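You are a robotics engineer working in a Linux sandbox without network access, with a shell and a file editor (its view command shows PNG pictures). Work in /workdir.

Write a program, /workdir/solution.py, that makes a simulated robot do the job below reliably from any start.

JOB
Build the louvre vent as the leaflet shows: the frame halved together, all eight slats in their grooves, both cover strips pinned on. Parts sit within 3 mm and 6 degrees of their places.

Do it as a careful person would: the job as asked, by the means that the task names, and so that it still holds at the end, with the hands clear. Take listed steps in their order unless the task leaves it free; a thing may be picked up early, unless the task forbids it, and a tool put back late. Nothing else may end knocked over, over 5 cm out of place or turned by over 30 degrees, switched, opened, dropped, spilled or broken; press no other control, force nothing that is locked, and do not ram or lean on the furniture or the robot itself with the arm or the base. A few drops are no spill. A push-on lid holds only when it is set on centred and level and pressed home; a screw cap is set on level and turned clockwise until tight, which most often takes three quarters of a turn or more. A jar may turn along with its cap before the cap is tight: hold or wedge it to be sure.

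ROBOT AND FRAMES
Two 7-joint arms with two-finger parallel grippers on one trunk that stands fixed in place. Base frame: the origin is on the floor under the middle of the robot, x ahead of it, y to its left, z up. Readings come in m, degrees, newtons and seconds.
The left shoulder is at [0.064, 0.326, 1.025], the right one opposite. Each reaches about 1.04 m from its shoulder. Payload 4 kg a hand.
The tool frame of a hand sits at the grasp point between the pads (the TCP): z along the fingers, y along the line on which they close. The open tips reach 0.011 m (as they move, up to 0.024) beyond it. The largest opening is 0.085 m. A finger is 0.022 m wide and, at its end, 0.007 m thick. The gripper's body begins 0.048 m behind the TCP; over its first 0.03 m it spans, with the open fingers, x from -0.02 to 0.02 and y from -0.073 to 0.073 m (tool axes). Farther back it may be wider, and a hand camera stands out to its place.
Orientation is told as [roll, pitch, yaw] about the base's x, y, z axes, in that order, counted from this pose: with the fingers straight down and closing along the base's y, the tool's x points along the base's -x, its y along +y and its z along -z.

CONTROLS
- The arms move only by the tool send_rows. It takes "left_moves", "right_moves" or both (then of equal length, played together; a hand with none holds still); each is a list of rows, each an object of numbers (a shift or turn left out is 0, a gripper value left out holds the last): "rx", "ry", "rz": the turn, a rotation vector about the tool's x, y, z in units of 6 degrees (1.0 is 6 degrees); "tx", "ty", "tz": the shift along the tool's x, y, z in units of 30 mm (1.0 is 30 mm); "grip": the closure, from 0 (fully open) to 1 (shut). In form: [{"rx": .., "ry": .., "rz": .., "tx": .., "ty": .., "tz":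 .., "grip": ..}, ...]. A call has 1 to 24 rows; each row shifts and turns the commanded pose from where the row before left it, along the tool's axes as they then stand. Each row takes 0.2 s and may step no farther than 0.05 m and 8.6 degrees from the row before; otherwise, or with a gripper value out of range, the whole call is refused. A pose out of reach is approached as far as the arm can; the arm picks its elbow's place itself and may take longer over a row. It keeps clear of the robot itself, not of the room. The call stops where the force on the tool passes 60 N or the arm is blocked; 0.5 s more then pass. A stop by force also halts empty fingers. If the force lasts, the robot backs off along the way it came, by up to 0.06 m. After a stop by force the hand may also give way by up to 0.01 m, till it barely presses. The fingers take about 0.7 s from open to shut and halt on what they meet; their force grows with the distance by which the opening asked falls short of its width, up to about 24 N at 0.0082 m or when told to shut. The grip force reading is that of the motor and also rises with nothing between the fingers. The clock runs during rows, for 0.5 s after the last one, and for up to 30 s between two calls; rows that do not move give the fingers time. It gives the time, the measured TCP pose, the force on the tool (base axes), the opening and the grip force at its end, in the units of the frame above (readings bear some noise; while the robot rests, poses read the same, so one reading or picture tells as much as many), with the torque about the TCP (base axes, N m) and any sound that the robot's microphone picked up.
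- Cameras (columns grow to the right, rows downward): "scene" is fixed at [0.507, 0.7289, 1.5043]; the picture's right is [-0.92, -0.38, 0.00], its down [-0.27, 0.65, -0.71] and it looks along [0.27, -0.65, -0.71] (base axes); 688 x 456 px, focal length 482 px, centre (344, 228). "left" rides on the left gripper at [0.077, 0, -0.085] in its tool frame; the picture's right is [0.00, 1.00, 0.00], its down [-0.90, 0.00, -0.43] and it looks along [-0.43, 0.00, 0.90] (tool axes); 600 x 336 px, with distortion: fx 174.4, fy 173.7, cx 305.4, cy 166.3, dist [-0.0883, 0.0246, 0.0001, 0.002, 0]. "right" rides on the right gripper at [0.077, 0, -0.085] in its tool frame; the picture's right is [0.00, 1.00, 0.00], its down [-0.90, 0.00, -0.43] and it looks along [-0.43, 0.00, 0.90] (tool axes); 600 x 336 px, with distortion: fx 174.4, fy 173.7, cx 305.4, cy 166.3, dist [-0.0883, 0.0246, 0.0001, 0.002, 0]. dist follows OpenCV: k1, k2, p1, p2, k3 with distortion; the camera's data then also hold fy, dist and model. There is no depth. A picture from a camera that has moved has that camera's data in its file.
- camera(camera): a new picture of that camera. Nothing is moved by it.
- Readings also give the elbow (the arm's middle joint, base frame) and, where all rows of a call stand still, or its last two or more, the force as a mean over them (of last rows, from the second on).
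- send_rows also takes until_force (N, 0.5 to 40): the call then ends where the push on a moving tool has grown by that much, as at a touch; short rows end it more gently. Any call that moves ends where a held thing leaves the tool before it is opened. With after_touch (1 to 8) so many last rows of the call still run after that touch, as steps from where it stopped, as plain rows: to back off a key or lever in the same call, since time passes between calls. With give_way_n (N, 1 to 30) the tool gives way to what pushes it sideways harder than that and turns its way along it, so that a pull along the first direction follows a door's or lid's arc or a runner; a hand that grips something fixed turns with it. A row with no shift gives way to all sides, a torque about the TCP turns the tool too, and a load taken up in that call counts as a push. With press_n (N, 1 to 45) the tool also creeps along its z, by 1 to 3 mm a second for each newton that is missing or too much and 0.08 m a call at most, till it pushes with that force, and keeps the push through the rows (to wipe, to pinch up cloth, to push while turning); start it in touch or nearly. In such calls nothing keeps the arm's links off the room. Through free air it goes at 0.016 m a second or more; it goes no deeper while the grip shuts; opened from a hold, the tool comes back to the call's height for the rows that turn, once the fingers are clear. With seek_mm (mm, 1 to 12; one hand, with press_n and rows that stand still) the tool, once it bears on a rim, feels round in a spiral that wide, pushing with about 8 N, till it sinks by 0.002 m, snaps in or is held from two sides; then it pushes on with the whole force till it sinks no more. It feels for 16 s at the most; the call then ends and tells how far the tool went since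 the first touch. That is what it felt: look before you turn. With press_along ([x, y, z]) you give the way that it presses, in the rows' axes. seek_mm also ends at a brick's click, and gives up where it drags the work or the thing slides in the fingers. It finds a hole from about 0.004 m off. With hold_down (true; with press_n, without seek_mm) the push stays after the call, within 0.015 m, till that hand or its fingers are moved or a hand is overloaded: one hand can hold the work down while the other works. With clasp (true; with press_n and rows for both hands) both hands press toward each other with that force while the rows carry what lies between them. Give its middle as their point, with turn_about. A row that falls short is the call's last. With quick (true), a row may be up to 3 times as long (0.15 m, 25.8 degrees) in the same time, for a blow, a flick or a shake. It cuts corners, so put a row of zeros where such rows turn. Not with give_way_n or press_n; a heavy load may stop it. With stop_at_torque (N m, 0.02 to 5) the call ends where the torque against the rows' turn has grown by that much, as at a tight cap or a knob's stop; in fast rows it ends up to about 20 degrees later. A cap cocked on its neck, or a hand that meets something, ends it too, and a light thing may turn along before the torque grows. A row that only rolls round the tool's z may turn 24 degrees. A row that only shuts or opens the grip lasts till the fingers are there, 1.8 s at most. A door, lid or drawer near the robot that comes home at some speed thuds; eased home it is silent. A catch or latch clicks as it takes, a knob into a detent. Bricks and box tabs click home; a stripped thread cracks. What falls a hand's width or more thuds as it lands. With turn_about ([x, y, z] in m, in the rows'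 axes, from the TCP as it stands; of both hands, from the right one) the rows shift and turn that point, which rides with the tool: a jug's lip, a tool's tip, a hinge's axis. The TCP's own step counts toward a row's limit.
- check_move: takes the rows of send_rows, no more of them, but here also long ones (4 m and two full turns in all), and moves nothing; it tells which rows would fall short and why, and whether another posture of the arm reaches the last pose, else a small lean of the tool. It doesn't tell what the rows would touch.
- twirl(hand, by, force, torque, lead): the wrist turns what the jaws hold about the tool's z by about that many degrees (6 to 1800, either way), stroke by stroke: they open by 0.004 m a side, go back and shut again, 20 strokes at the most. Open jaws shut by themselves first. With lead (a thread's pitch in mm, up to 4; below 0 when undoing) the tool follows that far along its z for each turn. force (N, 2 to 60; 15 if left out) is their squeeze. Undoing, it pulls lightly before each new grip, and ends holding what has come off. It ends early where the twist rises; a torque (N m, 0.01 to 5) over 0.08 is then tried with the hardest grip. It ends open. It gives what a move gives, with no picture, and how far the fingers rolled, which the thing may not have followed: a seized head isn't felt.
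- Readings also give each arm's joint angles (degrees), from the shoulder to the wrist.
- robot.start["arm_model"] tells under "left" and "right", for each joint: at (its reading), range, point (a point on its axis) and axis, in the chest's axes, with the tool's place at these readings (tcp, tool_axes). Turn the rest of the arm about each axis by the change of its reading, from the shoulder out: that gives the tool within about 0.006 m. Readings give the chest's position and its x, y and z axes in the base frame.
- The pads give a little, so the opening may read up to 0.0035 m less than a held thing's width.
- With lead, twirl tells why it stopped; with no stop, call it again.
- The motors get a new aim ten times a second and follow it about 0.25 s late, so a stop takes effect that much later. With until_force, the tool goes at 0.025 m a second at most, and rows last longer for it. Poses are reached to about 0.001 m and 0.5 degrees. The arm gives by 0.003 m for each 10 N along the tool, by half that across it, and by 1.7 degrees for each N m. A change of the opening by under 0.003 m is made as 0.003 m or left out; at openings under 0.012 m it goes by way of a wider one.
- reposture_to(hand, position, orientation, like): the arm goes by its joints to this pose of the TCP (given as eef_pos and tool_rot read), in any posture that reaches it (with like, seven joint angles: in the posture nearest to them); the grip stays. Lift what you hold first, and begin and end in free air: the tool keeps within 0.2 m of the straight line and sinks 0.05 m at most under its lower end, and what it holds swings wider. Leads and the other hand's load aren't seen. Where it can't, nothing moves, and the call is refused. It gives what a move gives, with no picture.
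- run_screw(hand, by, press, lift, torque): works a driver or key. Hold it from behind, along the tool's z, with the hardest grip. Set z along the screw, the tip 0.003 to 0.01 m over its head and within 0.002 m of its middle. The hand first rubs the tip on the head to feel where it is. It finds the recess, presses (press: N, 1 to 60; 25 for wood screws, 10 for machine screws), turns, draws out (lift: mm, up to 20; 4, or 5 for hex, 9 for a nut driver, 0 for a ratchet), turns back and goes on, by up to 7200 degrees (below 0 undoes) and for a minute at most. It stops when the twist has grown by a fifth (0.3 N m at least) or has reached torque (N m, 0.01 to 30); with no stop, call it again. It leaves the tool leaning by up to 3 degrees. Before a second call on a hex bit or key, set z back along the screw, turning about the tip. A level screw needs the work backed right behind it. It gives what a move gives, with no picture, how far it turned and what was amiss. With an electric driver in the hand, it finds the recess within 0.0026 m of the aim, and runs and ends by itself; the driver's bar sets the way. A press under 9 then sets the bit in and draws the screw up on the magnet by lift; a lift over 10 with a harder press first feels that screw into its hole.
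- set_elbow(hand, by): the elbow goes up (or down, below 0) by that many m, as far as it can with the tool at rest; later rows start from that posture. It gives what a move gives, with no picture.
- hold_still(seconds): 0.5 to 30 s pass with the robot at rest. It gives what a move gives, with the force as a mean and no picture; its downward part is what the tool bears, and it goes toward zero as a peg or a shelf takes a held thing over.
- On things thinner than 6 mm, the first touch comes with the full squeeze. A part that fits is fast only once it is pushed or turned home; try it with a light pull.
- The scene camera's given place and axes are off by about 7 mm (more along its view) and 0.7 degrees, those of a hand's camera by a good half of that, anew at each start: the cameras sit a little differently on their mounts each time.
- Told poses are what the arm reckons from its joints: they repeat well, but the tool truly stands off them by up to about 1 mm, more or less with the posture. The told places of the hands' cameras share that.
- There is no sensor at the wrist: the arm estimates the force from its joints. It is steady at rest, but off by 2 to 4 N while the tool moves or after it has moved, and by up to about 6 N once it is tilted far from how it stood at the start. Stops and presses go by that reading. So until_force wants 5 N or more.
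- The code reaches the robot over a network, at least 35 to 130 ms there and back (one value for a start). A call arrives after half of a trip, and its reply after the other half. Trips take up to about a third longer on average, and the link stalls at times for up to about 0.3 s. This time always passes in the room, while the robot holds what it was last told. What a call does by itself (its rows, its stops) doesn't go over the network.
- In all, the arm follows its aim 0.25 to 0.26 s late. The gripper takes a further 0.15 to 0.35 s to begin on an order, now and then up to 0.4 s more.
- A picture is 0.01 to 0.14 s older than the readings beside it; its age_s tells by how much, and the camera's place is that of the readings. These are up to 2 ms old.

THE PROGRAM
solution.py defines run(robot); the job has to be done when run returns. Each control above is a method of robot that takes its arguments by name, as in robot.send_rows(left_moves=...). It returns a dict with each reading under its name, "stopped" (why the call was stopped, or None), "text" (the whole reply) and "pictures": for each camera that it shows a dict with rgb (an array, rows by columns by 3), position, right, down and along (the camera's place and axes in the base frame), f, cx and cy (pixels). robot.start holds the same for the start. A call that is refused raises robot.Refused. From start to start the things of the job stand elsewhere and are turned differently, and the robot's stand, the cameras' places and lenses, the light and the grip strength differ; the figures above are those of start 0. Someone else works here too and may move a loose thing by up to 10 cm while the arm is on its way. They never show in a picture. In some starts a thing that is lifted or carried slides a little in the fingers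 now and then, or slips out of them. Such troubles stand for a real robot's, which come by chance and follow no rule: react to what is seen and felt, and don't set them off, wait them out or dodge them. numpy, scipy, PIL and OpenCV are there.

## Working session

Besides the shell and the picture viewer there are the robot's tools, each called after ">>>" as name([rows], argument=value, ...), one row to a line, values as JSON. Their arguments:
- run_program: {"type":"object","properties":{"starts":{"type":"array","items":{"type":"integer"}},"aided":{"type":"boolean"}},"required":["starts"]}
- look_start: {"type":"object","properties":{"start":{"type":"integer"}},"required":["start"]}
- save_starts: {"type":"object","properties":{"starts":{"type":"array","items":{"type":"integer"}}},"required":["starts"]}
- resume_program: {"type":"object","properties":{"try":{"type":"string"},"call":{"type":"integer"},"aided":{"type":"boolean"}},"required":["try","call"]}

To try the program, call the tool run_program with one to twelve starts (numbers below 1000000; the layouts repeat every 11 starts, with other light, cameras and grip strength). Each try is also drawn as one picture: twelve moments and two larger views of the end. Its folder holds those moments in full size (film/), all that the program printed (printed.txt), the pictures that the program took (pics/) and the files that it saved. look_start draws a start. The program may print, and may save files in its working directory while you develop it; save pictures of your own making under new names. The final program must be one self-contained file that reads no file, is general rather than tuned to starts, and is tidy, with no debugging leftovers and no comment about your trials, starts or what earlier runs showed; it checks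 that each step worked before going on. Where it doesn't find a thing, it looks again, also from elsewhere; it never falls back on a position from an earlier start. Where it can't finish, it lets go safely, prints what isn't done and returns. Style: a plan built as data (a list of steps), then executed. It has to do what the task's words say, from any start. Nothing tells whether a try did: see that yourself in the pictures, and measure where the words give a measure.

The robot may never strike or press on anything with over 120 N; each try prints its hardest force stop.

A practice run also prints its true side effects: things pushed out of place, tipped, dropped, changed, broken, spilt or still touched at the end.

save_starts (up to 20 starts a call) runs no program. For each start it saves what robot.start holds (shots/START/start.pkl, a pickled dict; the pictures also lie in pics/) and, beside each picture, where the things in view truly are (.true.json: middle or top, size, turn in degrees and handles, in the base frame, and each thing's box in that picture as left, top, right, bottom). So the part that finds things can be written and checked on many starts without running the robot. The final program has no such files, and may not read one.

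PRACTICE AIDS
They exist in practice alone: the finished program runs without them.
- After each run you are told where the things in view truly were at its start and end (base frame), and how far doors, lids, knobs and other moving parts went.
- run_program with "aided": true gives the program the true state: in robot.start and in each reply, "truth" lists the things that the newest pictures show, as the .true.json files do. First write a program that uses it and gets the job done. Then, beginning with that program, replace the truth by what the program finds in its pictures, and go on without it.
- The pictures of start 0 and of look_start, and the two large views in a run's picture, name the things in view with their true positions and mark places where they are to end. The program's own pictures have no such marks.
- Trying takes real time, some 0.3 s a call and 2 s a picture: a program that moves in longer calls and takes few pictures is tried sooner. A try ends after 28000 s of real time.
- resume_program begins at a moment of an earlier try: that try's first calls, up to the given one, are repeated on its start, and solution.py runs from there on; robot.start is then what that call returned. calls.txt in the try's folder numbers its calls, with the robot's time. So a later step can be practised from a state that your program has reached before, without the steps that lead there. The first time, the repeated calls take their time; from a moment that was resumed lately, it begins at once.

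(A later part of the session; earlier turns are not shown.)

```bash
cd /workdir && cat src/a_geom.py src/b_parts.py
```

```text
"""Builds the louvre vent: halved frame, eight slats, two cover strips, four pins.

Lengths are in mm and angles in degrees. Poses are 4x4 matrices. In the vent's own axes X runs from
the near side to the far side, Y along the sides to the left and Z up.
"""
import functools
import itertools
from collections import namedtuple

import cv2
import numpy as np
from scipy.spatial import KDTree
from scipy.spatial.transform import Rotation


# ---------------------------------------------------------------- poses

def shift(x=0.0, y=0.0, z=0.0):
    pose = np.eye(4)
    pose[:3, 3] = x, y, z
    return pose


def turn(axis, degrees):
    pose = np.eye(4)
    pose[:3, :3] = Rotation.from_euler(axis, degrees, degrees=True).as_matrix()
    return pose


def twist(vector):
    """The pose of a shift (mm) and a rotation vector (degrees)."""
    pose = shift(*vector[:3])
    pose[:3, :3] = Rotation.from_rotvec(vector[3:], degrees=True).as_matrix()
    return pose


def untwist(pose):
    return np.r_[pose[:3, 3], Rotation.from_matrix(pose[:3, :3]).as_rotvec(degrees=True)]


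def blend(start, end, share):
    pose = start @ twist(share * untwist(inv(start) @ end) * [0, 0, 0, 1, 1, 1])
    pose[:3, 3] += share * (end - start)[:3, 3]
    return pose


def carry(pose, points):
    return np.asarray(points, float) @ pose[:3, :3].T + pose[:3, 3]


def heading(pose):
    return np.degrees(np.arctan2(pose[1, 0], pose[0, 0]))


def tilt(pose):
    return np.degrees(np.arccos(np.clip(pose[2, 2], -1, 1)))


inv = np.linalg.inv
norm = np.linalg.norm
UP = np.array([0.0, 0.0, 1.0])
DOWN = np.diag([-1.0, 1.0, -1.0, 1.0])


def stance(yaw=0.0, lean=0.0, roll=0.0):
    """A tool orientation; a lean about the closing axis lowers the camera's side of the hand."""
    return turn('z', yaw) @ turn('x', roll) @ turn('y', -lean) @ DOWN


class Trouble(Exception):
    """A step did not work as planned."""


# ---------------------------------------------------------------- parts

HEIGHT = 44.0                   # of the frame
JOINT_X, JOINT_Y = 80.0, 140.0  # the four halving joints and pin holes
NOTCH = 20.6
HEAD = 16.0                     # of a pin, across
SLANT = 35.0
SLAT_ROW = 29.0 * (np.arange(8) - 3.5)
PIN_ROW = 38.0 * (np.arange(4) - 1.5)
MOUTH = -13.87                  # Y from a seated slat's middle to the middle of its groove's mouth
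RACK_FLOOR, BLOCK_FLOOR = 7.5, 10.0
RED, YELLOW = np.array([1.0, -0.6, 0.0]), np.array([0.0, 1.0, -0.3])  # channel mixes that show each wood


def line(start, end, inward=(0, 0, 0), spacing=4.0):
    """Samples of an edge as rows of point, tangent and, where it rims a bright face, the way into that face."""
    start, way = np.array(start, float), np.subtract(end, start)
    count = max(2, round(norm(way) / spacing))
    margin = min(2.5 / norm(way), 0.38)
    return [[start + share * way, way / norm(way), inward] for share in np.linspace(margin, 1 - margin, count)]


def outline(corners, z):
    """The rim of a top face whose corners are given anticlockwise."""
    samples = []
    for (x0, y0), (x1, y1) in zip(corners, corners[1:] + corners[:1]):
        length = np.hypot(x1 - x0, y1 - y0)
        samples += line((x0, y0, z), (x1, y1, z), ((y0 - y1) / length, (x1 - x0) / length, 0), min(6, length / 8 + 1.5))
    return samples


def rectangle(x, y0, y1):
    return [(-x, y0), (x, y0), (x, y1), (-x, y1)]


def butts(x, y, height):
    """The upright and the top edges of a bar's two end faces."""
    return [sample for end in (-x, x) for sample in line((end, -y, height), (end, y, height), spacing=y / 4)
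            + line((end, -y, 0), (end, -y, height)) + line((end, y, 0), (end, y, height))]


def compass(count):
    angles = np.arange(count) * 2 * np.pi / count
    return np.c_[np.cos(angles), np.sin(angles), 0 * angles]


def hole(x, y, z, radius):
    return [[(x, y, z) + radius * out, np.cross(UP, out), out] for out in compass(12)]


def box_skin(boxes):
    """Samples of the boxes' outer faces and edges: rows of point, two normals (alike on a face) and area or length."""
    rows = []
    for low, high in boxes:
        counts = np.maximum(np.round((high - low) / 10), 1)
        inner = [low[k] + (np.arange(counts[k]) + 0.5) * (high - low)[k] / counts[k] for k in range(3)]
        for signs in itertools.product((-1, 0, 1), repeat=3):
            normals = np.diag(signs)[np.nonzero(signs)]
            if len(normals) in (1, 2):
                size = np.prod(((high - low) / counts)[np.equal(signs, 0)])
                points = itertools.product(*[(inner[k], [high[k]], [low[k]])[sign] for k, sign in enumerate(signs)])
                rows += [[*point, *normals[0], *normals[-1], size] for point in points]
    rows = np.array(rows)
    point, a, b = rows[:, :3], rows[:, 3:6], rows[:, 6:9]
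    inside = lambda spot: ((boxes[:, 0] < spot[:, None]) & (spot[:, None] < boxes[:, 1])).all(2).any(1)
    return rows[~inside(point + 0.2 * a - 0.1 * b) & ~inside(point + 0.2 * b - 0.1 * a)]


def round_skin(profile):
    """The same for a turned part with a profile of radii and heights. Its faces count for more, as they are small."""
    rows, ways = [], compass(24)
    for start, end in zip(np.array(profile), np.array(profile[1:])):
        count = int(norm(end - start) / 6.5) + 1
        (rise, flare), length = (end - start)[::-1] / norm(end - start), norm(end - start) / count
        normals = rise * ways - flare * UP
        for (radius, z), index in itertools.product(np.linspace(start, end, 2 * count + 1)[1::2], range(0, 24, 2)):
            point = radius * ways[index] + z * UP
            rows.append([*point, *normals[index], *normals[index], 2 * length * radius])
            rows += [[*point, *normals[index - 1], *normals[index + 1], length]] * bool(rise)
    return np.array(rows)


def moved_skin(pose, skin):
    return np.c_[carry(pose, skin[:, :3]), skin[:, 3:6] @ pose[:3, :3].T, skin[:, 6:9] @ pose[:3, :3].T, skin[:, 9]]


class Shape:
    """What a part looks like; its origin is in the middle of its underside.

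    tint is log(red / green) and log(green / blue), less the table's. flips names the axes about which half a turn
    leaves it the same. axes lies in its middle, with X along its length.
    """

    def __init__(self, size, colour, tint, edges=(), boxes=None, in_hand=(), flips='', skin=None, holes=()):
        self.size, self.colour, self.tint, self.holes = np.array(size, float), colour, tint, holes
        self.edges, self.held_edges = np.reshape(edges, (-1, 3, 3)), np.reshape([*edges, *in_hand], (-1, 3, 3))
        bounds = self.size / 2 * [(-1, -1, 0), (1, 1, 2)]
        self.boxes, self.corners = np.array(boxes or [bounds], float), list(itertools.product(*bounds.T))
        self.hull = list(itertools.product(*(np.linspace(a, b, int((b - a) / 45) + 2) for a, b in bounds.T)))
        self.skin = box_skin(self.boxes) if skin is None else skin
        middle = shift(z=self.size[2] / 2)
        self.axes = middle @ (np.eye(4), turn('z', 90), turn('y', 90))[self.size.argmax()]
        self.flips = [np.eye(4)] + [middle @ turn(axis, 180) @ inv(middle) for axis in flips]


RED_WOOD, PALE_WOOD = (0.2, 0.135), (0.03, 0.17)


def side_shape(inner):
    """A side whose grooves open towards inner * X."""
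    a, b = JOINT_Y - NOTCH / 2, JOINT_Y + NOTCH / 2
    mouth = 4.3 / np.cos(np.radians(SLANT))
    grooves = [corner for y in SLAT_ROW + MOUTH
               for corner in ((10, y - mouth), (3, y - mouth), (3, y + mouth), (10, y + mouth))]
    top = [(inner * x, y) for x, y in [(-10, -a), (10, -a)] + grooves + [(10, a), (-10, a)]][::inner]
    edges = outline(top, HEIGHT) + outline(rectangle(10, b, 164), HEIGHT) + outline(rectangle(10, -164, -b), HEIGHT)
    spans = (-164, -b, 44), (-b, -a, 22), (-a, a, 44), (a, b, 22), (b, 164, 44)
    return Shape((20, 328, HEIGHT), RED, RED_WOOD, edges, [[(-10, y0, 0), (10, y1, z)] for y0, y1, z in spans])


def end_shape():
    a, b = JOINT_X - NOTCH / 2, JOINT_X + NOTCH / 2
    edges = outline(rectangle(104, -10, 10), HEIGHT) + hole(JOINT_X, 0, HEIGHT, 4.2) + hole(-JOINT_X, 0, HEIGHT, 4.2)
    spans = (-104, -b, 0), (-b, -a, 22), (-a, a, 0), (a, b, 22), (b, 104, 0)
    boxes = [[(x0, -10, z), (x1, 10, HEIGHT)] for x0, x1, z in spans]
    return Shape((208, 20, HEIGHT), RED, RED_WOOD, edges, boxes, butts(104, 10, HEIGHT), 'z',
                 holes=[(-JOINT_X, 0), (JOINT_X, 0)])


def pin_shape():
    """In the hand, which closes along its Y, the camera sees the shank's flanks and the rim of its tip."""
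    flanks = [sample for side in (-3.6, 3.6) for sample in line((0, side, 1), (0, side, 18), spacing=2)]
    tip = [[2.6 * out, np.cross(UP, out), 0 * UP] for out in compass(24) if abs(out[0]) > 0.8]
    return Shape((16, 16, 38), YELLOW, (-0.04, 0.27), (), [[(-7, -7, 26), (7, 7, 38)], [(-3, -3, 0), (3, 3, 26)]],
                 flanks + tip, skin=round_skin([(2.6, 0), (3.75, 3), (3.75, 26), (8, 26), (8, 34.5), (5, 38), (0, 38)]))


FAR_SIDE, NEAR_SIDE, END, PIN = side_shape(-1), side_shape(1), end_shape(), pin_shape()
STRIP = Shape((26, 328, 12), YELLOW, PALE_WOOD, outline(rectangle(13, -164, 164), 12)
              + hole(0, JOINT_Y, 12, 4.3) + hole(0, -JOINT_Y, 12, 4.3), flips='xyz', holes=[(0, -JOINT_Y), (0, JOINT_Y)])
SLAT = Shape((152, 8, 42), YELLOW, (-0.03, 0.17), outline(rectangle(76, -4, 4), 42), flips='xyz')
BLOCK = Shape((48, 152, 20), YELLOW, PALE_WOOD, outline(rectangle(24, -76, 76), 20), holes=[(0, y) for y in PIN_ROW])
RACK = Shape((96, 236, 22), RED, (0.12, 0.12), boxes=[[(-48, -118, 0), (48, 118, RACK_FLOOR)]] + [
    [(-48, max(y - 10, -118), 0), (48, min(y + 10, 118), 22)] for y in 29.0 * np.arange(-4, 5)])
FRAME = Shape((208, 328, HEIGHT), RED, RED_WOOD)
LEAFLET = Shape((200, 430, 270), None, (0, 0), boxes=[[(15 * k - 100, -215, 45 * k), (100, 215, 45 * k + 45)] for k in range(6)],
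                skin=())  # it leans back from its foot
SEAT = shift(z=24.2) @ turn('x', SLANT) @ shift(z=-21)  # of a slat, from a bar that spans the sides at its middle


class Part:
    def __init__(self, name, shape, pose=None):
        self.name, self.shape, self.pose = name, shape, pose
        self.base = None     # the part that it moves with
        self.astray = False  # it has to be searched for
        self.upset = False   # it was found lying so that the usual grasp won't do
        self.misses = 0      # how often it has missed its joint


def move_with_riders(base, pose, parts):
    for part in parts:
        if part.base is base:
            part.pose = pose @ inv(base.pose) @ part.pose
    base.pose = pose


def clearance(shape, pose, other):
    """The gap on the table between a shape at a pose and another part; below zero where they overlap."""
    grid = [np.linspace(-size / 2, size / 2, int(size / 10) + 2) for size in shape.size[:2]]
    points = carry(inv(other.pose) @ pose, list(itertools.product(*grid, [0])))
    outside = abs(points[:, :2]) - other.shape.size[:2] / 2
    return (norm(np.maximum(outside, 0), axis=1) + np.minimum(outside.max(1), 0)).min()


def gaps(points, parts, table):
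    """How far each point is from the table and the parts, up to 10 mm; below zero inside them."""
    least = np.minimum(points[:, 2] - table, 10)
    for part in parts:
        local = carry(inv(part.pose), points)
        near = (abs(local - part.shape.axes[:3, 3]) < part.shape.size / 2 + 10).all(1)
        if near.any():
            spots, boxes = local[near, None], part.shape.boxes
            gap = np.maximum(boxes[:, 0] - spots, spots - boxes[:, 1]).max(2).min(1)
            for centre in part.shape.holes:
                gap = np.maximum(gap, 4.5 - norm(local[near, :2] - centre, axis=1))
            least[near] = np.minimum(least[near], gap)
    return least
```

```bash
cd /workdir && cat src/d_vision.py src/d_wsearch.py
```

```text
# ---------------------------------------------------------------- seeing

def finger_reach(width):
    """How far the finger tips stand beyond the tool's origin at an opening."""
    return 57.15 * np.sqrt(1 - (width / 114.3 - 0.103) ** 2) - 32.85


def gripper_outline(width):
    """The gripper as convex pieces, each a list of corners in the tool's axes."""
    pad, tip = width / 2, finger_reach(width)
    pieces = [(11, [(pad, tip), (pad + 7, tip), (pad + 7, tip - 38), (pad, tip - 38)]),
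              (7, [(pad, tip - 7), (pad + 14, tip - 7), (pad + 14, tip - 50), (pad, tip - 50)]),
              (19, [(pad + 1, tip - 41), (pad + 14, tip - 41), (20, -80), (6, -80)]),
              (14, [(pad + 8, tip - 43), (pad + 30, tip - 43), (72, -88), (20, -88)]),
              (19, [(0, -54), (22, -60), (45, -85), (0, -90)])]
    return [[(x, side * y, z) for x in (-half, half) for y, z in corners] for half, corners in pieces for side in (-1, 1)]


class View:
    """A picture from a hand's camera."""

    def __init__(self, hand, picture):
        self.hand, self.tool, self.lens = hand, hand.pose, picture
        self.held = [Part('', hand.load.shape, hand.load.pose)] if hand.load else []
        self.image = cv2.GaussianBlur(picture['rgb'].astype(np.float32), (0, 0), 0.6)
        self.told = shift(*hand.pose[:3, 3])
        self.told[:3, :3] = camera_axes(picture)
        self.warp = np.eye(4)  # from the table's coordinates to those that the arm reckons in here
        self.free = np.full(self.image.shape[:2], 255, np.uint8)
        for piece in gripper_outline(hand.width):
            points = [np.add(a, b) / 2 for a, b in itertools.combinations_with_replacement(piece, 2)]
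            pixels = self.project(carry(inv(self.camera) @ self.tool, points))
            cv2.fillConvexPoly(self.free, cv2.convexHull(pixels.astype(np.int32)), 0)
        self.free = cv2.erode(self.free, np.ones((2 * hand.margin + 1,) * 2, np.uint8))
        self.free = cv2.erode(self.free, np.ones((7, 7), np.uint8), borderValue=0)

    @property
    def camera(self):
        return self.told @ self.hand.eye

    def project(self, points):
        k1, k2, p1, p2, k3 = self.lens['dist']
        depth = np.maximum(points[..., 2], 0.35 * norm(points, axis=-1))
        x, y = points[..., 0] / depth, points[..., 1] / depth
        r = x * x + y * y
        scale = 1 + r * (k1 + r * (k2 + r * k3))
        return np.stack([self.lens['f'] * (x * scale + 2 * p1 * x * y + p2 * (r + 2 * x * x)) + self.lens['cx'],
                         self.lens['fy'] * (y * scale + p1 * (r + 2 * y * y) + 2 * p2 * x * y) + self.lens['cy']], -1)

    def shows(self, pixels):
        return sample(self.free, pixels) == 255


def camera_axes(picture):
    return Rotation.from_matrix(np.array([picture['right'], picture['down'], picture['along']]).T).as_matrix()


def sample(image, pixels):
    grid = np.atleast_2d(pixels[..., 0]).astype(np.float32), np.atleast_2d(pixels[..., 1]).astype(np.float32)
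    return cv2.remap(image, *grid, cv2.INTER_LINEAR).reshape(pixels.shape[:-1] + image.shape[2:])


def placed(view, part):
    """The part's pose as the view's arm reckons it."""
    return part.pose if part is view.hand.load else view.warp @ part.pose


def shown_edges(view, part):
    return part.shape.held_edges if part is view.hand.load else part.shape.edges


def hidden(view, points, parts):
    """Which of the points lie behind one of the parts."""
    covered = np.zeros(len(points), bool)
    for part in parts:
        into = inv(placed(view, part))
        start = carry(into, points)
        way = carry(into, view.camera[:3, 3]) - start + 1e-9
        for low, high in part.shape.boxes:
            a, b = (low + 0.5 - start) / way, (high - 0.5 - start) / way
            covered |= np.maximum(np.minimum(a, b).max(1), 0) < np.minimum(np.maximum(a, b).min(1), 1)
    return covered


COARSEST = 0.33  # pixels to a mm; where a face shows smaller than this, its edges run together


class Match:
    """The edges of a part that a view should show, and where the picture has them."""

    def __init__(self, view, part, parts, reach):
        self.view, self.part = view, part
        edges, pose = shown_edges(view, part), placed(view, part)
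        to_camera = inv(view.camera) @ pose
        points = carry(to_camera, edges[:, 0])
        pixels = view.project(points)
        along, inward = (view.project(points + edges[:, k] @ to_camera[:3, :3].T) - pixels for k in (1, 2))
        length, signed = norm(along, axis=1) + 1e-9, edges[:, 2].any(1)
        along /= length[:, None]
        normal = along[:, ::-1] * (1, -1)
        breadth = np.where(signed, (normal * inward).sum(1), 1)
        keep = view.shows(pixels) & (norm(points, axis=1) < 420) & (np.minimum(length, abs(breadth)) > COARSEST)
        keep[keep] = ~hidden(view, carry(pose, edges[keep, 0]), parts)
        self.edges, self.signed, pixels, along = edges[keep], signed[keep], pixels[keep], along[keep]
        if not keep.any():
            return
        self.normal = (normal * np.sign(breadth)[:, None])[keep]
        steps = np.arange(-reach - 1.5, reach + 1.51, 0.5)
        spots = pixels[:, None] + steps[:, None] * self.normal[:, None]
        profile = np.mean([sample(view.image, spots + k * along[:, None]) for k in (-0.8, 0, 0.8)], 0)
        slope = profile[:, 4:] - profile[:, :-4]
        slope = np.where(self.signed[:, None], slope @ part.shape.colour, 0.6 * norm(slope, axis=2))
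        steps, rows = steps[2:-2], np.arange(len(pixels))
        peaks = (slope[:, 1:-1] >= slope[:, :-2]) & (slope[:, 1:-1] > slope[:, 2:])
        best = (peaks * slope[:, 1:-1] / (1 + (steps[1:-1] / reach) ** 2)).argmax(1)
        before, top, after = (slope[rows, best + k] for k in range(3))
        offset = steps[best + 1] + 0.25 * (before - after) / np.minimum(before - 2 * top + after, -1e-6)
        self.weight = peaks[rows, best] * np.clip(top / 10 - 0.5, 0, 1) * view.shows(spots[rows, best + 3])
        self.seen = pixels + np.clip(offset, -reach, reach)[:, None] * self.normal

    def misfit(self):
        """Pixel errors, the points in the camera's axes and how the errors grow as the points move."""
        points = carry(inv(self.view.camera) @ placed(self.view, self.part), self.edges[:, 0])
        error = lambda moved: ((self.view.project(moved) - self.seen) * self.normal).sum(1)
        errors = error(points)
        return errors, points, np.stack([error(points + 0.01 * step) - errors for step in np.eye(3)], 1) / 0.01


# How freely a pose may change in a fit: along X, Y and Z and about them.
UNKNOWN = (30, 30, 0.01, 0.01, 0.01, 10)
STANDING = (3, 3, 0.01, 0.01, 0.01, 1.5)
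LAID = (1, 1, 0.01, 0.01, 0.01, 0.4)
RESTING = (0.5, 0.5, 0.01, 0.01, 0.01, 0.08)
STILL = (0.1, 0.1, 0.01, 0.01, 0.01, 0.03)
RACKING = (0.1, 0.6, 0.01, 0.01, 0.01, 0.03)
JOINTED = (0.3, 0.4, 0.01, 0.01, 0.01, 0.3)
GROOVED = (1, 0.3, 3, 0.5, 2, 0.3)
IN_HAND = {SLAT: (0.01, 0.4, 4, 0.01, 0.01, 0.01), PIN: (3, 0.7, 0.3, 0.01, 0.01, 0.01)}  # little of these shows
WARP = (0.4, 0.4, 0.4, 0.1, 0.1, 0.1)
EYE = (5, 5, 5, 0.7, 0.7, 0.7)


def fit(views, loose, parts, reaches=(6, 4, 2.5, 2), calibrate=False):
    """Moves parts, views and, if asked, the cameras' mounts until the parts' edges lie on those in the pictures.

    loose maps each part to be fitted to its freedom; parts are all that may hide something.
    Returns for each loose part how many of its lengthwise and crosswise edge samples were found and were in view.
    """
    hands = list({view.hand: None for view in views}) if calibrate else []
    slots = {thing: slice(6 * i, 6 * i + 6) for i, thing in enumerate([*loose, *views, *hands])}
    spread = np.r_[np.ravel([*loose.values()] + [WARP] * len(views) + [EYE] * len(hands)), 0.3]
    total = np.zeros(len(spread))  # the last entry is how far bright faces bloom, in pixels
    for reach in reaches:
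        matches = [Match(view, part, parts, reach) for view in views for part in loose if len(shown_edges(view, part))]
        matches = [match for match in matches if len(match.edges)]
        blocks, errors, weights = [np.zeros((0, len(spread)))], [[]], [[]]
        for match in matches:
            view, part = match.view, match.part
            error, points, gradient = match.misfit()
            block = np.zeros((len(error), len(spread)))
            movers = [(thing, placed(view, thing), 1) for thing in (part, part.base) if thing in loose]
            movers += [(view.hand, view.camera, -1)] * calibrate
            movers += [(view, view.camera, 1)] * (part is not view.hand.load)
            for thing, frame, sign in movers:
                into = inv(frame) @ view.camera
                pull = sign * gradient @ into[:3, :3].T
                block[:, slots[thing]] = np.c_[pull, np.radians(np.cross(carry(into, points), pull))]
            block[:, -1] = -1.0 * match.signed
            blocks.append(block)
            errors.append(error + block[:, -1] * total[-1])
            weights.append(match.weight)
        jacobian, errors, weights = np.vstack(blocks), np.concatenate(errors), np.concatenate(weights)
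        step = np.zeros(len(spread))
        for scale in reach * np.geomspace(0.6, 0.2, 8):
            trust = jacobian.T * weights / (1 + ((errors + jacobian @ step) / scale) ** 2) / max(0.5, scale) ** 2
            step = -np.linalg.solve(trust @ jacobian + np.diag(spread ** -2.0), trust @ errors + total / spread ** 2)
        total += step
        for part in loose:
            move_with_riders(part, part.pose @ twist(step[slots[part]]), parts)
        for view in views:
            view.warp = view.camera @ twist(step[slots[view]]) @ inv(view.camera) @ view.warp
        for hand in hands:
            hand.eye = hand.eye @ twist(step[slots[hand]])
    tally = {part: np.zeros((2, 2)) for part in loose}
    for match in matches:
        good = (match.weight > 0.3) & (abs(match.misfit()[0]) < 1.0)
        lengthwise = abs(match.edges[:, 1, match.part.shape.size.argmax()]) > 0.75
        tally[match.part] += [[(good & group).sum(), group.sum()] for group in (lengthwise, ~lengthwise)]
    return tally


def confirmed(tally):
    (long_found, long_shown), (cross_found, cross_shown) = tally
    return long_found >= max(6, 0.6 * long_shown) and cross_found + 1 >= 0.45 * cross_shown


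# ---------------------------------------------------------------- finding parts that stand upright

CELL = 2.0
AREA = (470, 1050, -600, 600)  # the part of the table that is searched: x from, x to, y from, y to


def top_view(views, z):
    """The plane at height z in colours relative to the table's, and which cells of it were seen."""
    x, y = np.meshgrid(np.arange(*AREA[:2], CELL), np.arange(*AREA[2:], CELL), indexing='ij')
    plane = np.stack([x, y, np.full_like(x, z)], -1)
    total, weights = np.zeros((*x.shape, 3)), np.full(x.shape, 1e-12)
    for view in views:
        points = carry(inv(view.camera), plane)
        pixels = view.project(points)
        steep = (view.camera[2, 3] - z) / norm(points, axis=-1)
        weight = view.shows(pixels) * (steep > 0.45) * steep ** 8
        colours = sample(view.image, pixels)
        table = (weight > 0) & (x > 530) & (x < 830) & (abs(y) < 520)
        if table.any():
            total += weight[..., None] * colours / np.median(colours[table], 0)
            weights += weight
    return (total / weights[..., None]).astype(np.float32), (weights > 1e-9).astype(np.float32)


def find_bars(views, shape, z, row=(0,), headings=range(-45, 46, 3)):
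    """Poses at which the shape's top, or a row of them side by side, shows at height z, the likeliest first."""
    colours, seen = top_view(views, z)
    soft = cv2.blur(colours, (3, 3))
    tinted = (soft[..., 0] > 1.09 * soft[..., 1]) == (shape.colour is RED)
    layers = (colours @ shape.colour / shape.colour.sum()).astype(np.float32), seen, tinted.astype(np.float32)
    long = shape.size[:2].argmax()
    length, half = shape.size[long], shape.size[1 - long] / 2 / CELL
    spots = np.arange(-(length // 2 // CELL) - 12, length // 2 // CELL + 13) * CELL
    solid = np.any([(low[long] < spots) & (spots < high[long]) for low, high in shape.boxes if high[2] == shape.size[2]], 0)
    side = int(np.hypot(*seen.shape))
    along = lambda image, kernel: cv2.filter2D(image, -1, (kernel / kernel.sum())[:, None], borderType=cv2.BORDER_CONSTANT)
    best, best_heading = np.zeros(seen.shape, np.float32), np.zeros(seen.shape)
    for angle in headings:
        warp = cv2.getRotationMatrix2D((seen.shape[1] / 2, seen.shape[0] / 2), -angle - 90 * long, 1)
        warp[:, 2] += (side - seen.shape[1]) / 2, (side - seen.shape[0]) / 2
        image, known, tint = (cv2.blur(cv2.warpAffine(layer, warp, (side, side)), (3, 3)) for layer in layers)
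        inner, outer = max(round(half - 3), 0), round(half + 3)
        rise = np.minimum(*(np.roll(image, way * inner, 1) - np.roll(image, way * outer, 1) for way in (-1, 1)))
        known = (cv2.blur(known, (2 * outer + 1, 1)) > 0.99).astype(np.float32)
        bar = known * tint * np.tanh(np.maximum(rise, 0) / 0.3)
        score = along(bar, solid) / np.maximum(along(known, solid), 0.85) - 0.4 * along(bar, ~solid)
        score = np.mean([np.roll(score, round(offset / CELL), 1) for offset in row], 0)
        score = cv2.warpAffine(score, warp, seen.shape[::-1], flags=cv2.WARP_INVERSE_MAP | cv2.INTER_LINEAR)
        best_heading[score > best] = angle
        best = np.maximum(best, score)
    peaks = np.argwhere((best == cv2.dilate(best, np.ones((9, 9)))) & (best > 0.3))
    return [shift(AREA[0] + CELL * i, AREA[2] + CELL * j, z - shape.size[2]) @ turn('z', best_heading[i, j])
            for i, j in sorted(peaks, key=lambda peak: -best[tuple(peak)])]


def find_leaflet(views, z):
    """The leaflet's pose, or None if it isn't near; its paper is much brighter and bluer than the table."""
    colours, _ = top_view(views, z)
    paper = (colours[..., 2] > np.maximum(1.6, colours[..., 0])).astype(np.float32)
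    grid = np.stack(np.meshgrid(*[CELL * np.arange(-110, 111)] * 2, 0, indexing='ij'), -1)[:, :, 0]
    best, pose = 0.4, None
    for angle in range(-30, 31, 2):
        behind, along, _ = np.moveaxis(carry(turn('z', -angle), grid), 2, 0)
        foot = np.sign(behind) * (abs(behind) < 12) * (abs(along) < 210)
        _, score, _, (j, i) = cv2.minMaxLoc(cv2.filter2D(paper, -1, foot / (foot > 0).sum()))
        if score > best:
            best, pose = score, shift(AREA[0] + CELL * i, AREA[2] + CELL * j, z) @ turn('z', angle) @ shift(100)
    return pose


def table_edge(views, z):
    """The x at which the table begins in front of the robot; the floor and the table's trim are bluer than its top."""
    colours, seen = top_view(views, z)
    band = slice(int((-200 - AREA[2]) / CELL), int((200 - AREA[2]) / CELL))
    off = (colours[:70, band, 2] > 1.2 * colours[:70, band, 0]) | (seen[:70, band] == 0)
    return AREA[0] + CELL * (np.nonzero(np.r_[1, off.mean(1)] > 0.3)[0].max())


# ---------------------------------------------------------------- finding a part however it lies

def cast(view, parts, table):
    """For each pixel: how far its ray runs, where it ends, and on which face (three to a part, -1 for the table)."""
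    lens, (rows, columns) = view.lens, view.free.shape
    pixels = np.dstack(np.meshgrid(np.arange(columns), np.arange(rows))).reshape(-1, 1, 2).astype(np.float32)
    matrix = np.array([[lens['f'], 0, lens['cx']], [0, lens['fy'], lens['cy']], [0, 0, 1]])
    camera = inv(view.warp) @ view.camera
    rays = np.c_[cv2.undistortPoints(pixels, matrix, np.array(lens['dist']))[:, 0], np.ones(len(pixels))] @ camera[:3, :3].T
    rays /= norm(rays, axis=1, keepdims=True)
    far, face = (table - camera[2, 3]) / np.minimum(rays[:, 2], -1e-3), np.full(len(rays), -1)
    for index, part in enumerate(parts):
        start, way = carry(inv(part.pose), camera[:3, 3])[:, None], (rays @ part.pose[:3, :3] + 1e-9).T.copy()
        for low, high in part.shape.boxes:
            a, b = (low[:, None] - start) / way, (high[:, None] - start) / way
            enter = np.minimum(a, b)
            depth = enter.max(0)
            hit = (depth > 0) & (depth < np.maximum(a, b).min(0)) & (depth < far - 1e-3)
            far[hit], face[hit] = depth[hit], 3 * index + enter[:, hit].argmax(0)
    ends = camera[:3, 3] + far[:, None] * rays
    return far.reshape(rows, columns), ends.reshape(rows, columns, 3), face.reshape(rows, columns)


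class Clues:
    """What in a view speaks for a missing part: its colour and edges where the known parts don't explain them."""

    def __init__(self, view, shape, known, table):
        self.view, known = view, known + view.held
        far, ends, face = cast(view, known, table)
        printed = np.array([part.shape is LEAFLET for part in known] + [False])[face // 3]
        self.far = np.where((view.free > 0) & ~printed, far, 0)
        logs = np.log(cv2.GaussianBlur(view.image, (0, 0), 0.7) + 4)
        bare = (view.free > 0) & (face < 0) & (abs(ends[..., :2] - (740, 0)) < (200, 520)).all(2)
        logs -= np.median(logs[bare], 0) if bare.any() else np.median(logs, (0, 1))
        tint = logs[..., :2] - logs[..., 1:]
        expected = np.array([part.shape.tint for part in known] + [(0, 0)])[face // 3]
        dx, dy = (cv2.Sobel(np.dstack([logs[..., 1], 2.5 * tint]), -1, k, 1 - k) / 8 for k in (1, 0))
        grain = np.dstack([(dx * dx - dy * dy).sum(2), (2 * dx * dy).sum(2)])  # edges by twice their direction
        power = norm(grain, axis=2)
        grain *= (power / (cv2.dilate(power, np.ones((3, 3))) + 0.03 ** 2) ** 2)[..., None]
        colour = np.tanh((np.square(tint - expected).sum(2) - np.square(tint - shape.tint).sum(2)) / 0.012)
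        if shape is PIN:  # it is bright, unlike the yellow shade between slats, and too slim to have plain faces
            colour = np.maximum(np.minimum(colour, 3 * logs[..., 1] + 1), -0.3)
        else:
            colour -= 0.6 * norm(grain, axis=2)
        explained = cv2.morphologyEx((face + 1).astype(np.uint8), cv2.MORPH_GRADIENT, np.ones((3, 3))) > 0
        self.layers = np.dstack([colour, grain * np.where(explained, 0.3, 1)[..., None]])
        self.maps = None

    def soften(self, blur):
        soft = cv2.GaussianBlur(self.layers, (0, 0), blur) * (1, 0.5 + blur, 0.5 + blur)
        self.maps = np.dstack([self.far, soft]).astype(np.float32)

    def colour_at(self, points):
        points = carry(inv(self.view.camera) @ self.view.warp, points)
        far, colour = sample(self.maps[..., :2], self.view.project(points).reshape(1000, -1, 2)).reshape(-1, 2).T
        return colour * (norm(points, axis=1) < far + 8)

    def score(self, poses, skin):
        """How much speaks for the skin at each pose, and how much would at the best."""
        into, skin = (inv(self.view.camera) @ self.view.warp @ poses).astype(np.float32), skin.astype(np.float32)
        turned = lambda vectors: vectors @ into[:, :3, :3].transpose(0, 2, 1)
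        points = turned(skin[:, :3]) + into[:, None, :3, 3]
        distance, pixels = norm(points, axis=2), self.view.project(points)
        a, b = (-(turned(skin[:, k:k + 3]) * points).sum(2) / distance for k in (3, 6))
        far, colour, cosine, sine = np.moveaxis(sample(self.maps, pixels), 2, 0)
        tangent = np.cross(skin[:, 3:6], skin[:, 6:9])
        edge = tangent.any(1)
        rounded = edge & (norm(tangent, axis=1) < 0.9)  # such edges show only as outlines
        weight = np.where(rounded, a * b < 0, np.maximum(a, b) > 0) * (distance < far + 4) * skin[:, 9]
        dx, dy = np.moveaxis(self.view.project(points[:, edge] + turned(tangent[edge])) - pixels[:, edge], 2, 0)
        weight[:, ~edge] *= 0.12 * a[:, ~edge]
        weight[:, edge] *= np.hypot(dx, dy) / norm(tangent[edge], axis=1)
        colour[:, edge] = ((dy * dy - dx * dx) * cosine[:, edge] - 2 * dx * dy * sine[:, edge]) / (dx * dx + dy * dy + 1e-9) - 0.2
        return (weight * colour).sum(1), weight.sum(1)


def laden_shape(base, riders):
    """What a part and those that ride on it show from above."""
    members = [base] * (base.shape is not FRAME) + riders
    skin = np.vstack([moved_skin(part.pose, part.shape.skin) for part in members])
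    skin = skin[(np.maximum(skin[:, 5], skin[:, 8]) > 0.7) & (gaps(skin[:, :3] + 3 * UP, members, 0) > 0)]
    tint = np.mean(list({part.shape.tint for part in members}), 0)
    return Shape(base.shape.size, None, tint, skin=moved_skin(inv(base.pose), skin))


def guess_poses(shape, spots, table, upright, rng):
    """Random ways for the shape to lie at the spots, as poses of its middle axes."""
    count = len(spots)
    plain = rng.random((3, count)) < [[0.5], [0.8], [0.4]]
    angles = np.c_[np.where(plain[0], 90 * rng.integers(4, size=count), rng.uniform(0, 360, count)),
                   rng.normal(0, np.where(plain[1], 6, 15)), rng.uniform(0, 360, count)]
    poses = np.tile(np.eye(4), (count, 1, 1))
    poses[:, :3, :3] = Rotation.from_euler('xyz', angles * ((0, 0, 1) if upright else 1), degrees=True).as_matrix()
    poses[:, :2, 3] = spots
    half = abs(shape.size @ shape.axes[:3, :3]) / 2
    poses[:, 2, 3] = table + abs(poses[:, 2, :3]) @ half + np.where(plain[2] | upright, 0, rng.uniform(0, 56, count))
    return poses


def guess_pin_poses(clues, spots, table, rng):
    """Random ways for a pin to lie, as poses of its head, at those spots and heights that have its colour."""
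    heads = np.c_[spots.repeat(4, 0), table + rng.uniform(6, 85, 4 * len(spots))]
    likely = heads[np.argsort(-sum(clue.colour_at(heads) for clue in clues))[:1500]]
    poses = np.tile(np.eye(4), (60000, 1, 1))
    poses[:, :3, :3] = Rotation.from_quat(rng.normal(size=(len(poses), 4))).as_matrix()
    poses[:, :3, 3] = rng.normal(rng.choice(likely, len(poses)), 1.5)
    return poses


def search(views, shape, known, table, spots, rng, upright=False):
    """The likeliest pose of a shape about the spots, and the share of what could speak for it that does."""
    clues = [Clues(view, shape, known, table) for view in views]
    pivot = shift(z=13 * (shape is PIN)) @ shape.axes
    skin = moved_skin(inv(pivot), shape.skin)
    some = lambda count: skin[rng.permutation(len(skin))[:count]]

    def rate(poses, rows, solid=False):
        batches = np.array_split(poses, len(poses) // 2000 + 1)
        scores = np.concatenate([sum(clue.score(batch, rows)[0] for clue in clues) for batch in batches])
        if solid:
            points = rows[:, :3] @ poses[:, :3, :3].transpose(0, 2, 1) + poses[:, None, :3, 3]
            sunk = np.maximum(-0.7 - gaps(points.reshape(-1, 3), known, table), 0).reshape(len(poses), -1)
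            scores -= 0.05 * len(clues) * np.minimum(sunk, 5) @ rows[:, 9]
        return scores

    stride = np.array([8, 4, 0, 0, 0, 2] if upright else [4, 4, 4, 0, 12, 12] if shape is PIN else [8, 4, 4, 12, 3, 3])
    for clue in clues:
        clue.soften(4)
    poses = guess_pin_poses(clues, spots, table, rng) if shape is PIN else guess_poses(shape, spots, table, upright, rng)
    poses = poses[np.argsort(-rate(poses, some(40)))[:4000]]
    for blur, keep, tries, step in ((4, 120, 12, 1), (2, 30, 25, 0.5), (1, 6, 60, 0.25), (0.6, 2, 120, 0.1)):
        for clue in clues:
            clue.soften(blur)
        rows, kept = some(round(250 / blur)), []
        for pose in poses[np.argsort(-rate(poses, rows, blur < 4))]:
            if len(kept) < keep and all(abs(pose - other)[:3].dot([20, 20, 20, 1]).max() > 8 * step for other in kept):
                kept.append(pose)
        poses = np.array(kept)
        for _ in range(8):
            size = len(poses), tries, 6
            steps = step * stride * rng.normal(size=size) * rng.choice([0, 0.4, 1.2], size) * (np.arange(tries) > 0)[:, None]
            changes = np.tile(np.eye(4), (len(poses) * tries, 1, 1))
            changes[:, :3, 3] = steps.reshape(-1, 6)[:, :3]
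            changes[:, :3, :3] = Rotation.from_rotvec(steps.reshape(-1, 6)[:, 3:], degrees=True).as_matrix()
            trials = np.repeat(poses, tries, 0) @ changes
            scores = rate(trials, rows, blur < 4).reshape(size[:2])
            poses = trials.reshape(-1, tries, 4, 4)[np.arange(len(poses)), scores.argmax(1)]
    best = poses[[scores.max(1).argmax()]]
    found, possible = np.sum([clue.score(best, skin) for clue in clues], 0)[:, 0]
    return best[0] @ inv(pivot), found / (possible + 0.2 * shape.size.sum() * len(clues))
```

```bash
cd /workdir && cat src/e_hand.py src/e_pinch.py
```

```text
# ---------------------------------------------------------------- hands

WRIST = 309.0  # from the tool's origin back to the wrist
REACH = 715.0  # from shoulder to wrist, with some to spare
JITTER = np.diag(np.square([0.33] * 3 + [0.16] * 3))  # of the arm about its commanded pose


@functools.lru_cache(None)
def gripper_points(width):
    """Points on the gripper, its camera and the wrist in the tool's axes."""
    points = []
    for index, piece in enumerate(gripper_outline(width)):
        spacing, half, profile = (4.0, 7.0, 10.0)[min(index // 2, 2)], piece[-1][0], np.array(piece[:4])
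        for start, end in zip(profile, np.roll(profile, 1, 0)):
            for point in np.linspace(start, end, int(norm(end - start) / spacing) + 1, endpoint=False):
                points += [(x, *point[1:]) for x in np.linspace(-half, half, int(2 * half / spacing) + 2)]
    points += itertools.product(range(50, 101, 12), range(-24, 25, 12), (-74, -94, -114))
    points += [48 * out - z * UP for out in compass(16) for z in range(100, 320, 20)]
    return np.array(points)


class Hand:
    """One arm with its gripper and camera. Goals are given in the table's coordinates."""

    def __init__(self, robot, name):
        self.robot, self.name, self.side = robot, name, 1 if name == 'left' else -1
        self.load, self.grip = None, None  # the held part and its pose in the tool's axes
        self.warp, self.margin = np.eye(4), 12
        self.read(robot.start, anchor=True)
        picture = robot.start['pictures'][name]
        self.eye = shift(*(1000 * np.array(picture['position']) - self.pose[:3, 3]) @ camera_axes(picture))

    def read(self, reply, anchor=False):
        value = lambda key: np.array(reply[f'{self.name}_{key}'], float)
        self.pose = shift(*1000 * value('eef_pos')) @ turn('xyz', value('tool_rot')) @ DOWN
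        self.width, self.force = 1000 * value('width'), value('contact_force')
        if anchor:
            self.aim, self.doubt = self.pose, JITTER
        if self.load:
            self.load.pose = self.pose @ self.grip

    @property
    def at(self):
        """The commanded pose."""
        return inv(self.warp) @ self.aim

    @property
    def load_at(self):
        """Where the held part is."""
        return inv(self.warp) @ self.load.pose

    @property
    def load_points(self):
        return carry(self.grip, self.load.shape.hull) if self.load else ()

    def stretch(self, tool):
        return norm(carry(tool, (0, 0, -WRIST)) - (60, 330 * self.side, 1025))

    def yaw(self, tool):
        """The heading of the closing axis, counted the way that the wrist can turn."""
        return self.side * ((self.side * np.degrees(np.arctan2(-tool[0, 1], tool[1, 1])) + 70) % 360 - 70)

    def reaches(self, tool):
        return 330 < self.stretch(tool) < REACH and -35 < self.side * self.yaw(tool) < 250

    def rows(self, goals, pace, swing):
        """Rows through the goals, of pace mm and swing degrees at the most, and the pose that they end at."""
        poses = [self.aim]
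        for goal in goals:
            start, goal = poses[-1], self.warp @ goal
            way = untwist(inv(start) @ goal)
            count = int(max(norm(way[:3]) / pace, norm(way[3:]) / swing)) + 1
            poses += [blend(start, goal, (index + 1) / count) for index in range(count)]
        return [dict(zip(('tx', 'ty', 'tz', 'rx', 'ry', 'rz'), (untwist(inv(a) @ b) / [30, 30, 30, 6, 6, 6]).tolist()))
                for a, b in zip(poses, poses[1:])], poses[-1]

    def can_follow(self, goals):
        rows, _ = self.rows(goals, 400, 80)
        try:
            return 'every row is in reach' in self.robot.check_move(**{f'{self.name}_moves': rows})['text']
        except self.robot.Refused:
            return False

    def view(self):
        return View(self, self.robot.camera(camera=self.name)['pictures'][self.name])

    def reposture(self, goal, like):
        angles = Rotation.from_matrix((goal @ DOWN)[:3, :3]).as_euler('xyz', degrees=True)
        self.read(self.robot.reposture_to(hand=self.name, position=(goal[:3, 3] / 1000).tolist(),
                                          orientation=angles.tolist(), like=list(like)), anchor=True)

    def send(self, rows, **options):
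        reply = self.robot.send_rows(**{f'{self.name}_moves': rows}, **options)
        self.read(reply, anchor=bool(reply['stopped']))
        if self.load and (self.width < 3 or 'left the tool' in str(reply['stopped'])):
            part, self.load = self.load, None
            part.astray = True
            raise Trouble(f'the {part.name} slipped out of the fingers')
        return reply['stopped']

    def fingers(self, opening):
        self.send([{'grip': 1 - opening / 85}])

    def take(self, part, grip):
        self.load, self.grip = part, grip
        part.pose, part.base = self.pose @ grip, None

    def release(self, play):
        """Opens the fingers by so many mm."""
        self.load.pose, self.load = self.load_at, None
        self.fingers(min(self.width + play, 85))

    def move(self, *goals, opening=None, pace=45.0, contact=False, **options):
        """Goes through the goals at pace mm a row. Returns why the arm stopped early, if it did."""
        rows, end = self.rows(goals, pace, 8)
        if opening is not None:
            rows[0]['grip'] = 1 - opening / 85
        for first in range(0, len(rows), 24):
            stopped = self.send(rows[first:first + 24], **options)
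            if stopped:
                return stopped
        self.follow(end, contact)
        return None

    def follow(self, aim, contact):
        """Rows add to a commanded pose that is never told, so it is filtered from the readings in free air."""
        back = inv(aim) @ self.aim
        spread = np.kron(np.eye(2), back[:3, :3])
        spread[:3, 3:] = np.radians(np.cross(back[:3, 3], back[:3, :3].T).T)
        self.aim, self.doubt = aim, spread @ self.doubt @ spread.T + 0.02 * JITTER
        if not contact:
            error = untwist(inv(aim) @ self.pose)
            if error @ np.linalg.solve(self.doubt + JITTER, error) > 150:
                self.aim, self.doubt = self.pose, JITTER
            else:
                gain = self.doubt @ inv(self.doubt + JITTER)
                self.aim, self.doubt = aim @ twist(gain @ error), self.doubt - gain @ self.doubt

    def bring(self, *poses, **options):
        """Moves the held part through the poses."""
        return self.move(*(pose @ inv(self.grip) for pose in poses), **options)

    def short_of(self, goal, way):
        """How far the tool stands short of the goal along a way."""
        return (goal - inv(self.warp) @ self.pose)[:3, 3] @ way / norm(way)

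    def ease(self, *poses, lag=2.5):
        """Eases the held part through the poses into a joint. Returns whether it went all the way, but for lag mm."""
        tools = [self.at, *(pose @ inv(self.grip) for pose in poses)]
        stopped = self.move(*tools[1:], pace=2.5, until_force=10, contact=True)
        return not stopped and self.short_of(tools[-1], (tools[-1] - tools[-2])[:3, 3]) < lag

    def feel(self, goal, step=2.0):
        """Goes to the goal in steps. Returns by how many mm something that it met keeps it short, else 0.

        The arm yields so softly that a touch shows in its lag long before it shows in the force.
        """
        start = self.at
        way = (goal - start)[:3, 3]
        for share in np.linspace(0, 1, int(norm(way) / step) + 2)[1:]:
            aim = blend(start, goal, share)
            if self.move(aim, contact=True) or self.short_of(aim, way) > 1.6:
                return max(self.short_of(goal, way), 0.1)
        return 0.0


# ---------------------------------------------------------------- grasps

def grasp(shape, x, y, depth, yaw, lean):
    """A tool pose in a part's axes with the finger tips that deep under its top."""
    return shift(x, y, shape.size[2] - depth) @ stance(yaw, lean) @ shift(z=-24)


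def fingertip(spot, yaw, lean, lowest=True):
    """The tool pose that puts the lowest edge of the shut finger tips at the spot, or else their foremost edge."""
    return spot @ stance(yaw, lean) @ shift(np.copysign(11, -lean if lowest else lean), 0, -24)


# For a part that stands upright: the grasp and the opening to come with.
USUAL = {END: (grasp(END, -15, 0, 20, 0, 28), 30), SLAT: (grasp(SLAT, -20, 0, 12, 0, 28), 16),
         STRIP: (grasp(STRIP, 0, -12, 5.5, -90, -24), 40), PIN: (grasp(PIN, 0, 0, 11.5, 0, 28), 26)}
SIDE_GRASP = grasp(FAR_SIDE, 0, -20, 24, -90, -24)

# One way to take a part: the tool's pose in its axes before and after the fingers shut, its width and the opening.
Pinch = namedtuple('Pinch', 'merit approach hold width opening')


def slack(grip):
    """The ways, in its own axes, in which a pinched part can slide and turn between the pads."""
    across = abs(grip[1, :3]) > 0.7
    return np.r_[~across, across]


def bar_pinches(shape, pose):
    """The ways to pinch a bar from above, across its thickness or its height, squarely or askew.

    Taken askew by its narrow faces it turns square in the fingers; taken by its wide ones it stays as it lies.
    """
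    size = abs(shape.size @ shape.axes[:3, :3]).round()
    for square, skew in itertools.product(range(0, 360, 90), range(-45, 46, 15)):
        across, deep = size[:0:-1] if square % 180 else size[1:]
        inset, sine, cosine = min(deep / 2, 6), np.sin(np.radians(abs(skew))), np.cos(np.radians(skew))
        face = shape.axes @ turn('x', square) @ shift(z=deep / 2 - inset)
        askew, stays = face @ turn('x', skew), abs(skew) > np.degrees(np.arctan2(deep, across))
        if tilt(pose @ askew) > 52 or (stays and abs(skew) > 30):
            continue
        span = across * cosine + 2 * inset * sine
        for lean, yaw, overlap in itertools.product((-28, -14, 0, 14, 28), (0, 180), (3.5, 5, 6.5, 9, 12)):
            corner = 11 * np.sin(np.radians(abs(lean)))
            depth = overlap - corner + across / 2 * sine - inset * cosine
            tool = shift(z=-depth) @ stance(yaw, lean) @ shift(z=-finger_reach(across))
            for x, margin in itertools.product(range(-60, 61, 15), (3.5, 8)):
                merit = 0.7 * min(overlap - corner / 2, 9) - 0.06 * abs(skew) - abs(x) * size.prod() / 2e6
                approach = askew @ shift(x) @ tool
                yield Pinch(merit, approach, approach if stays else face @ shift(x) @ tool,
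                            span if stays else across, round(span + 2 * margin))


def pin_pinches(pose):
    """The ways to pinch a pin from above: across its head or shank, along its Y, or from end to end."""
    centred = [(shift(z=31) @ stance(0, lean), HEAD, 0.01 * abs(lean)) for lean in (50, 35, 20, 0, -15, -30, -45, -60, -75, -90)]
    centred += [(shift(z=z) @ stance(0, lean), 7.5, 1.2) for z in (5, 11) for lean in (90, 115, 140, 180, -140, -115, -90)]
    centred += [(shift(z=19) @ turn('y', skew - 90) @ stance(yaw), 38, 2) for yaw in (-90, 90) for skew in (0, 12)]
    for (tool, width, cost), azimuth in itertools.product(centred, range(0, 360, 10)):
        spin = turn('z', azimuth)
        if tilt(pose @ spin @ tool) > 125:
            for x, beyond, margin in itertools.product((-8.5, -4.5, 0, 4.5, 8.5), (2, 3.5, 5, 7), (6, 14)):
                hold = tool @ shift(x, 0, beyond - finger_reach(width))
                yield Pinch(0.8 * beyond - 0.03 * x * x - cost, spin @ hold, hold, width, round(width + margin))
```

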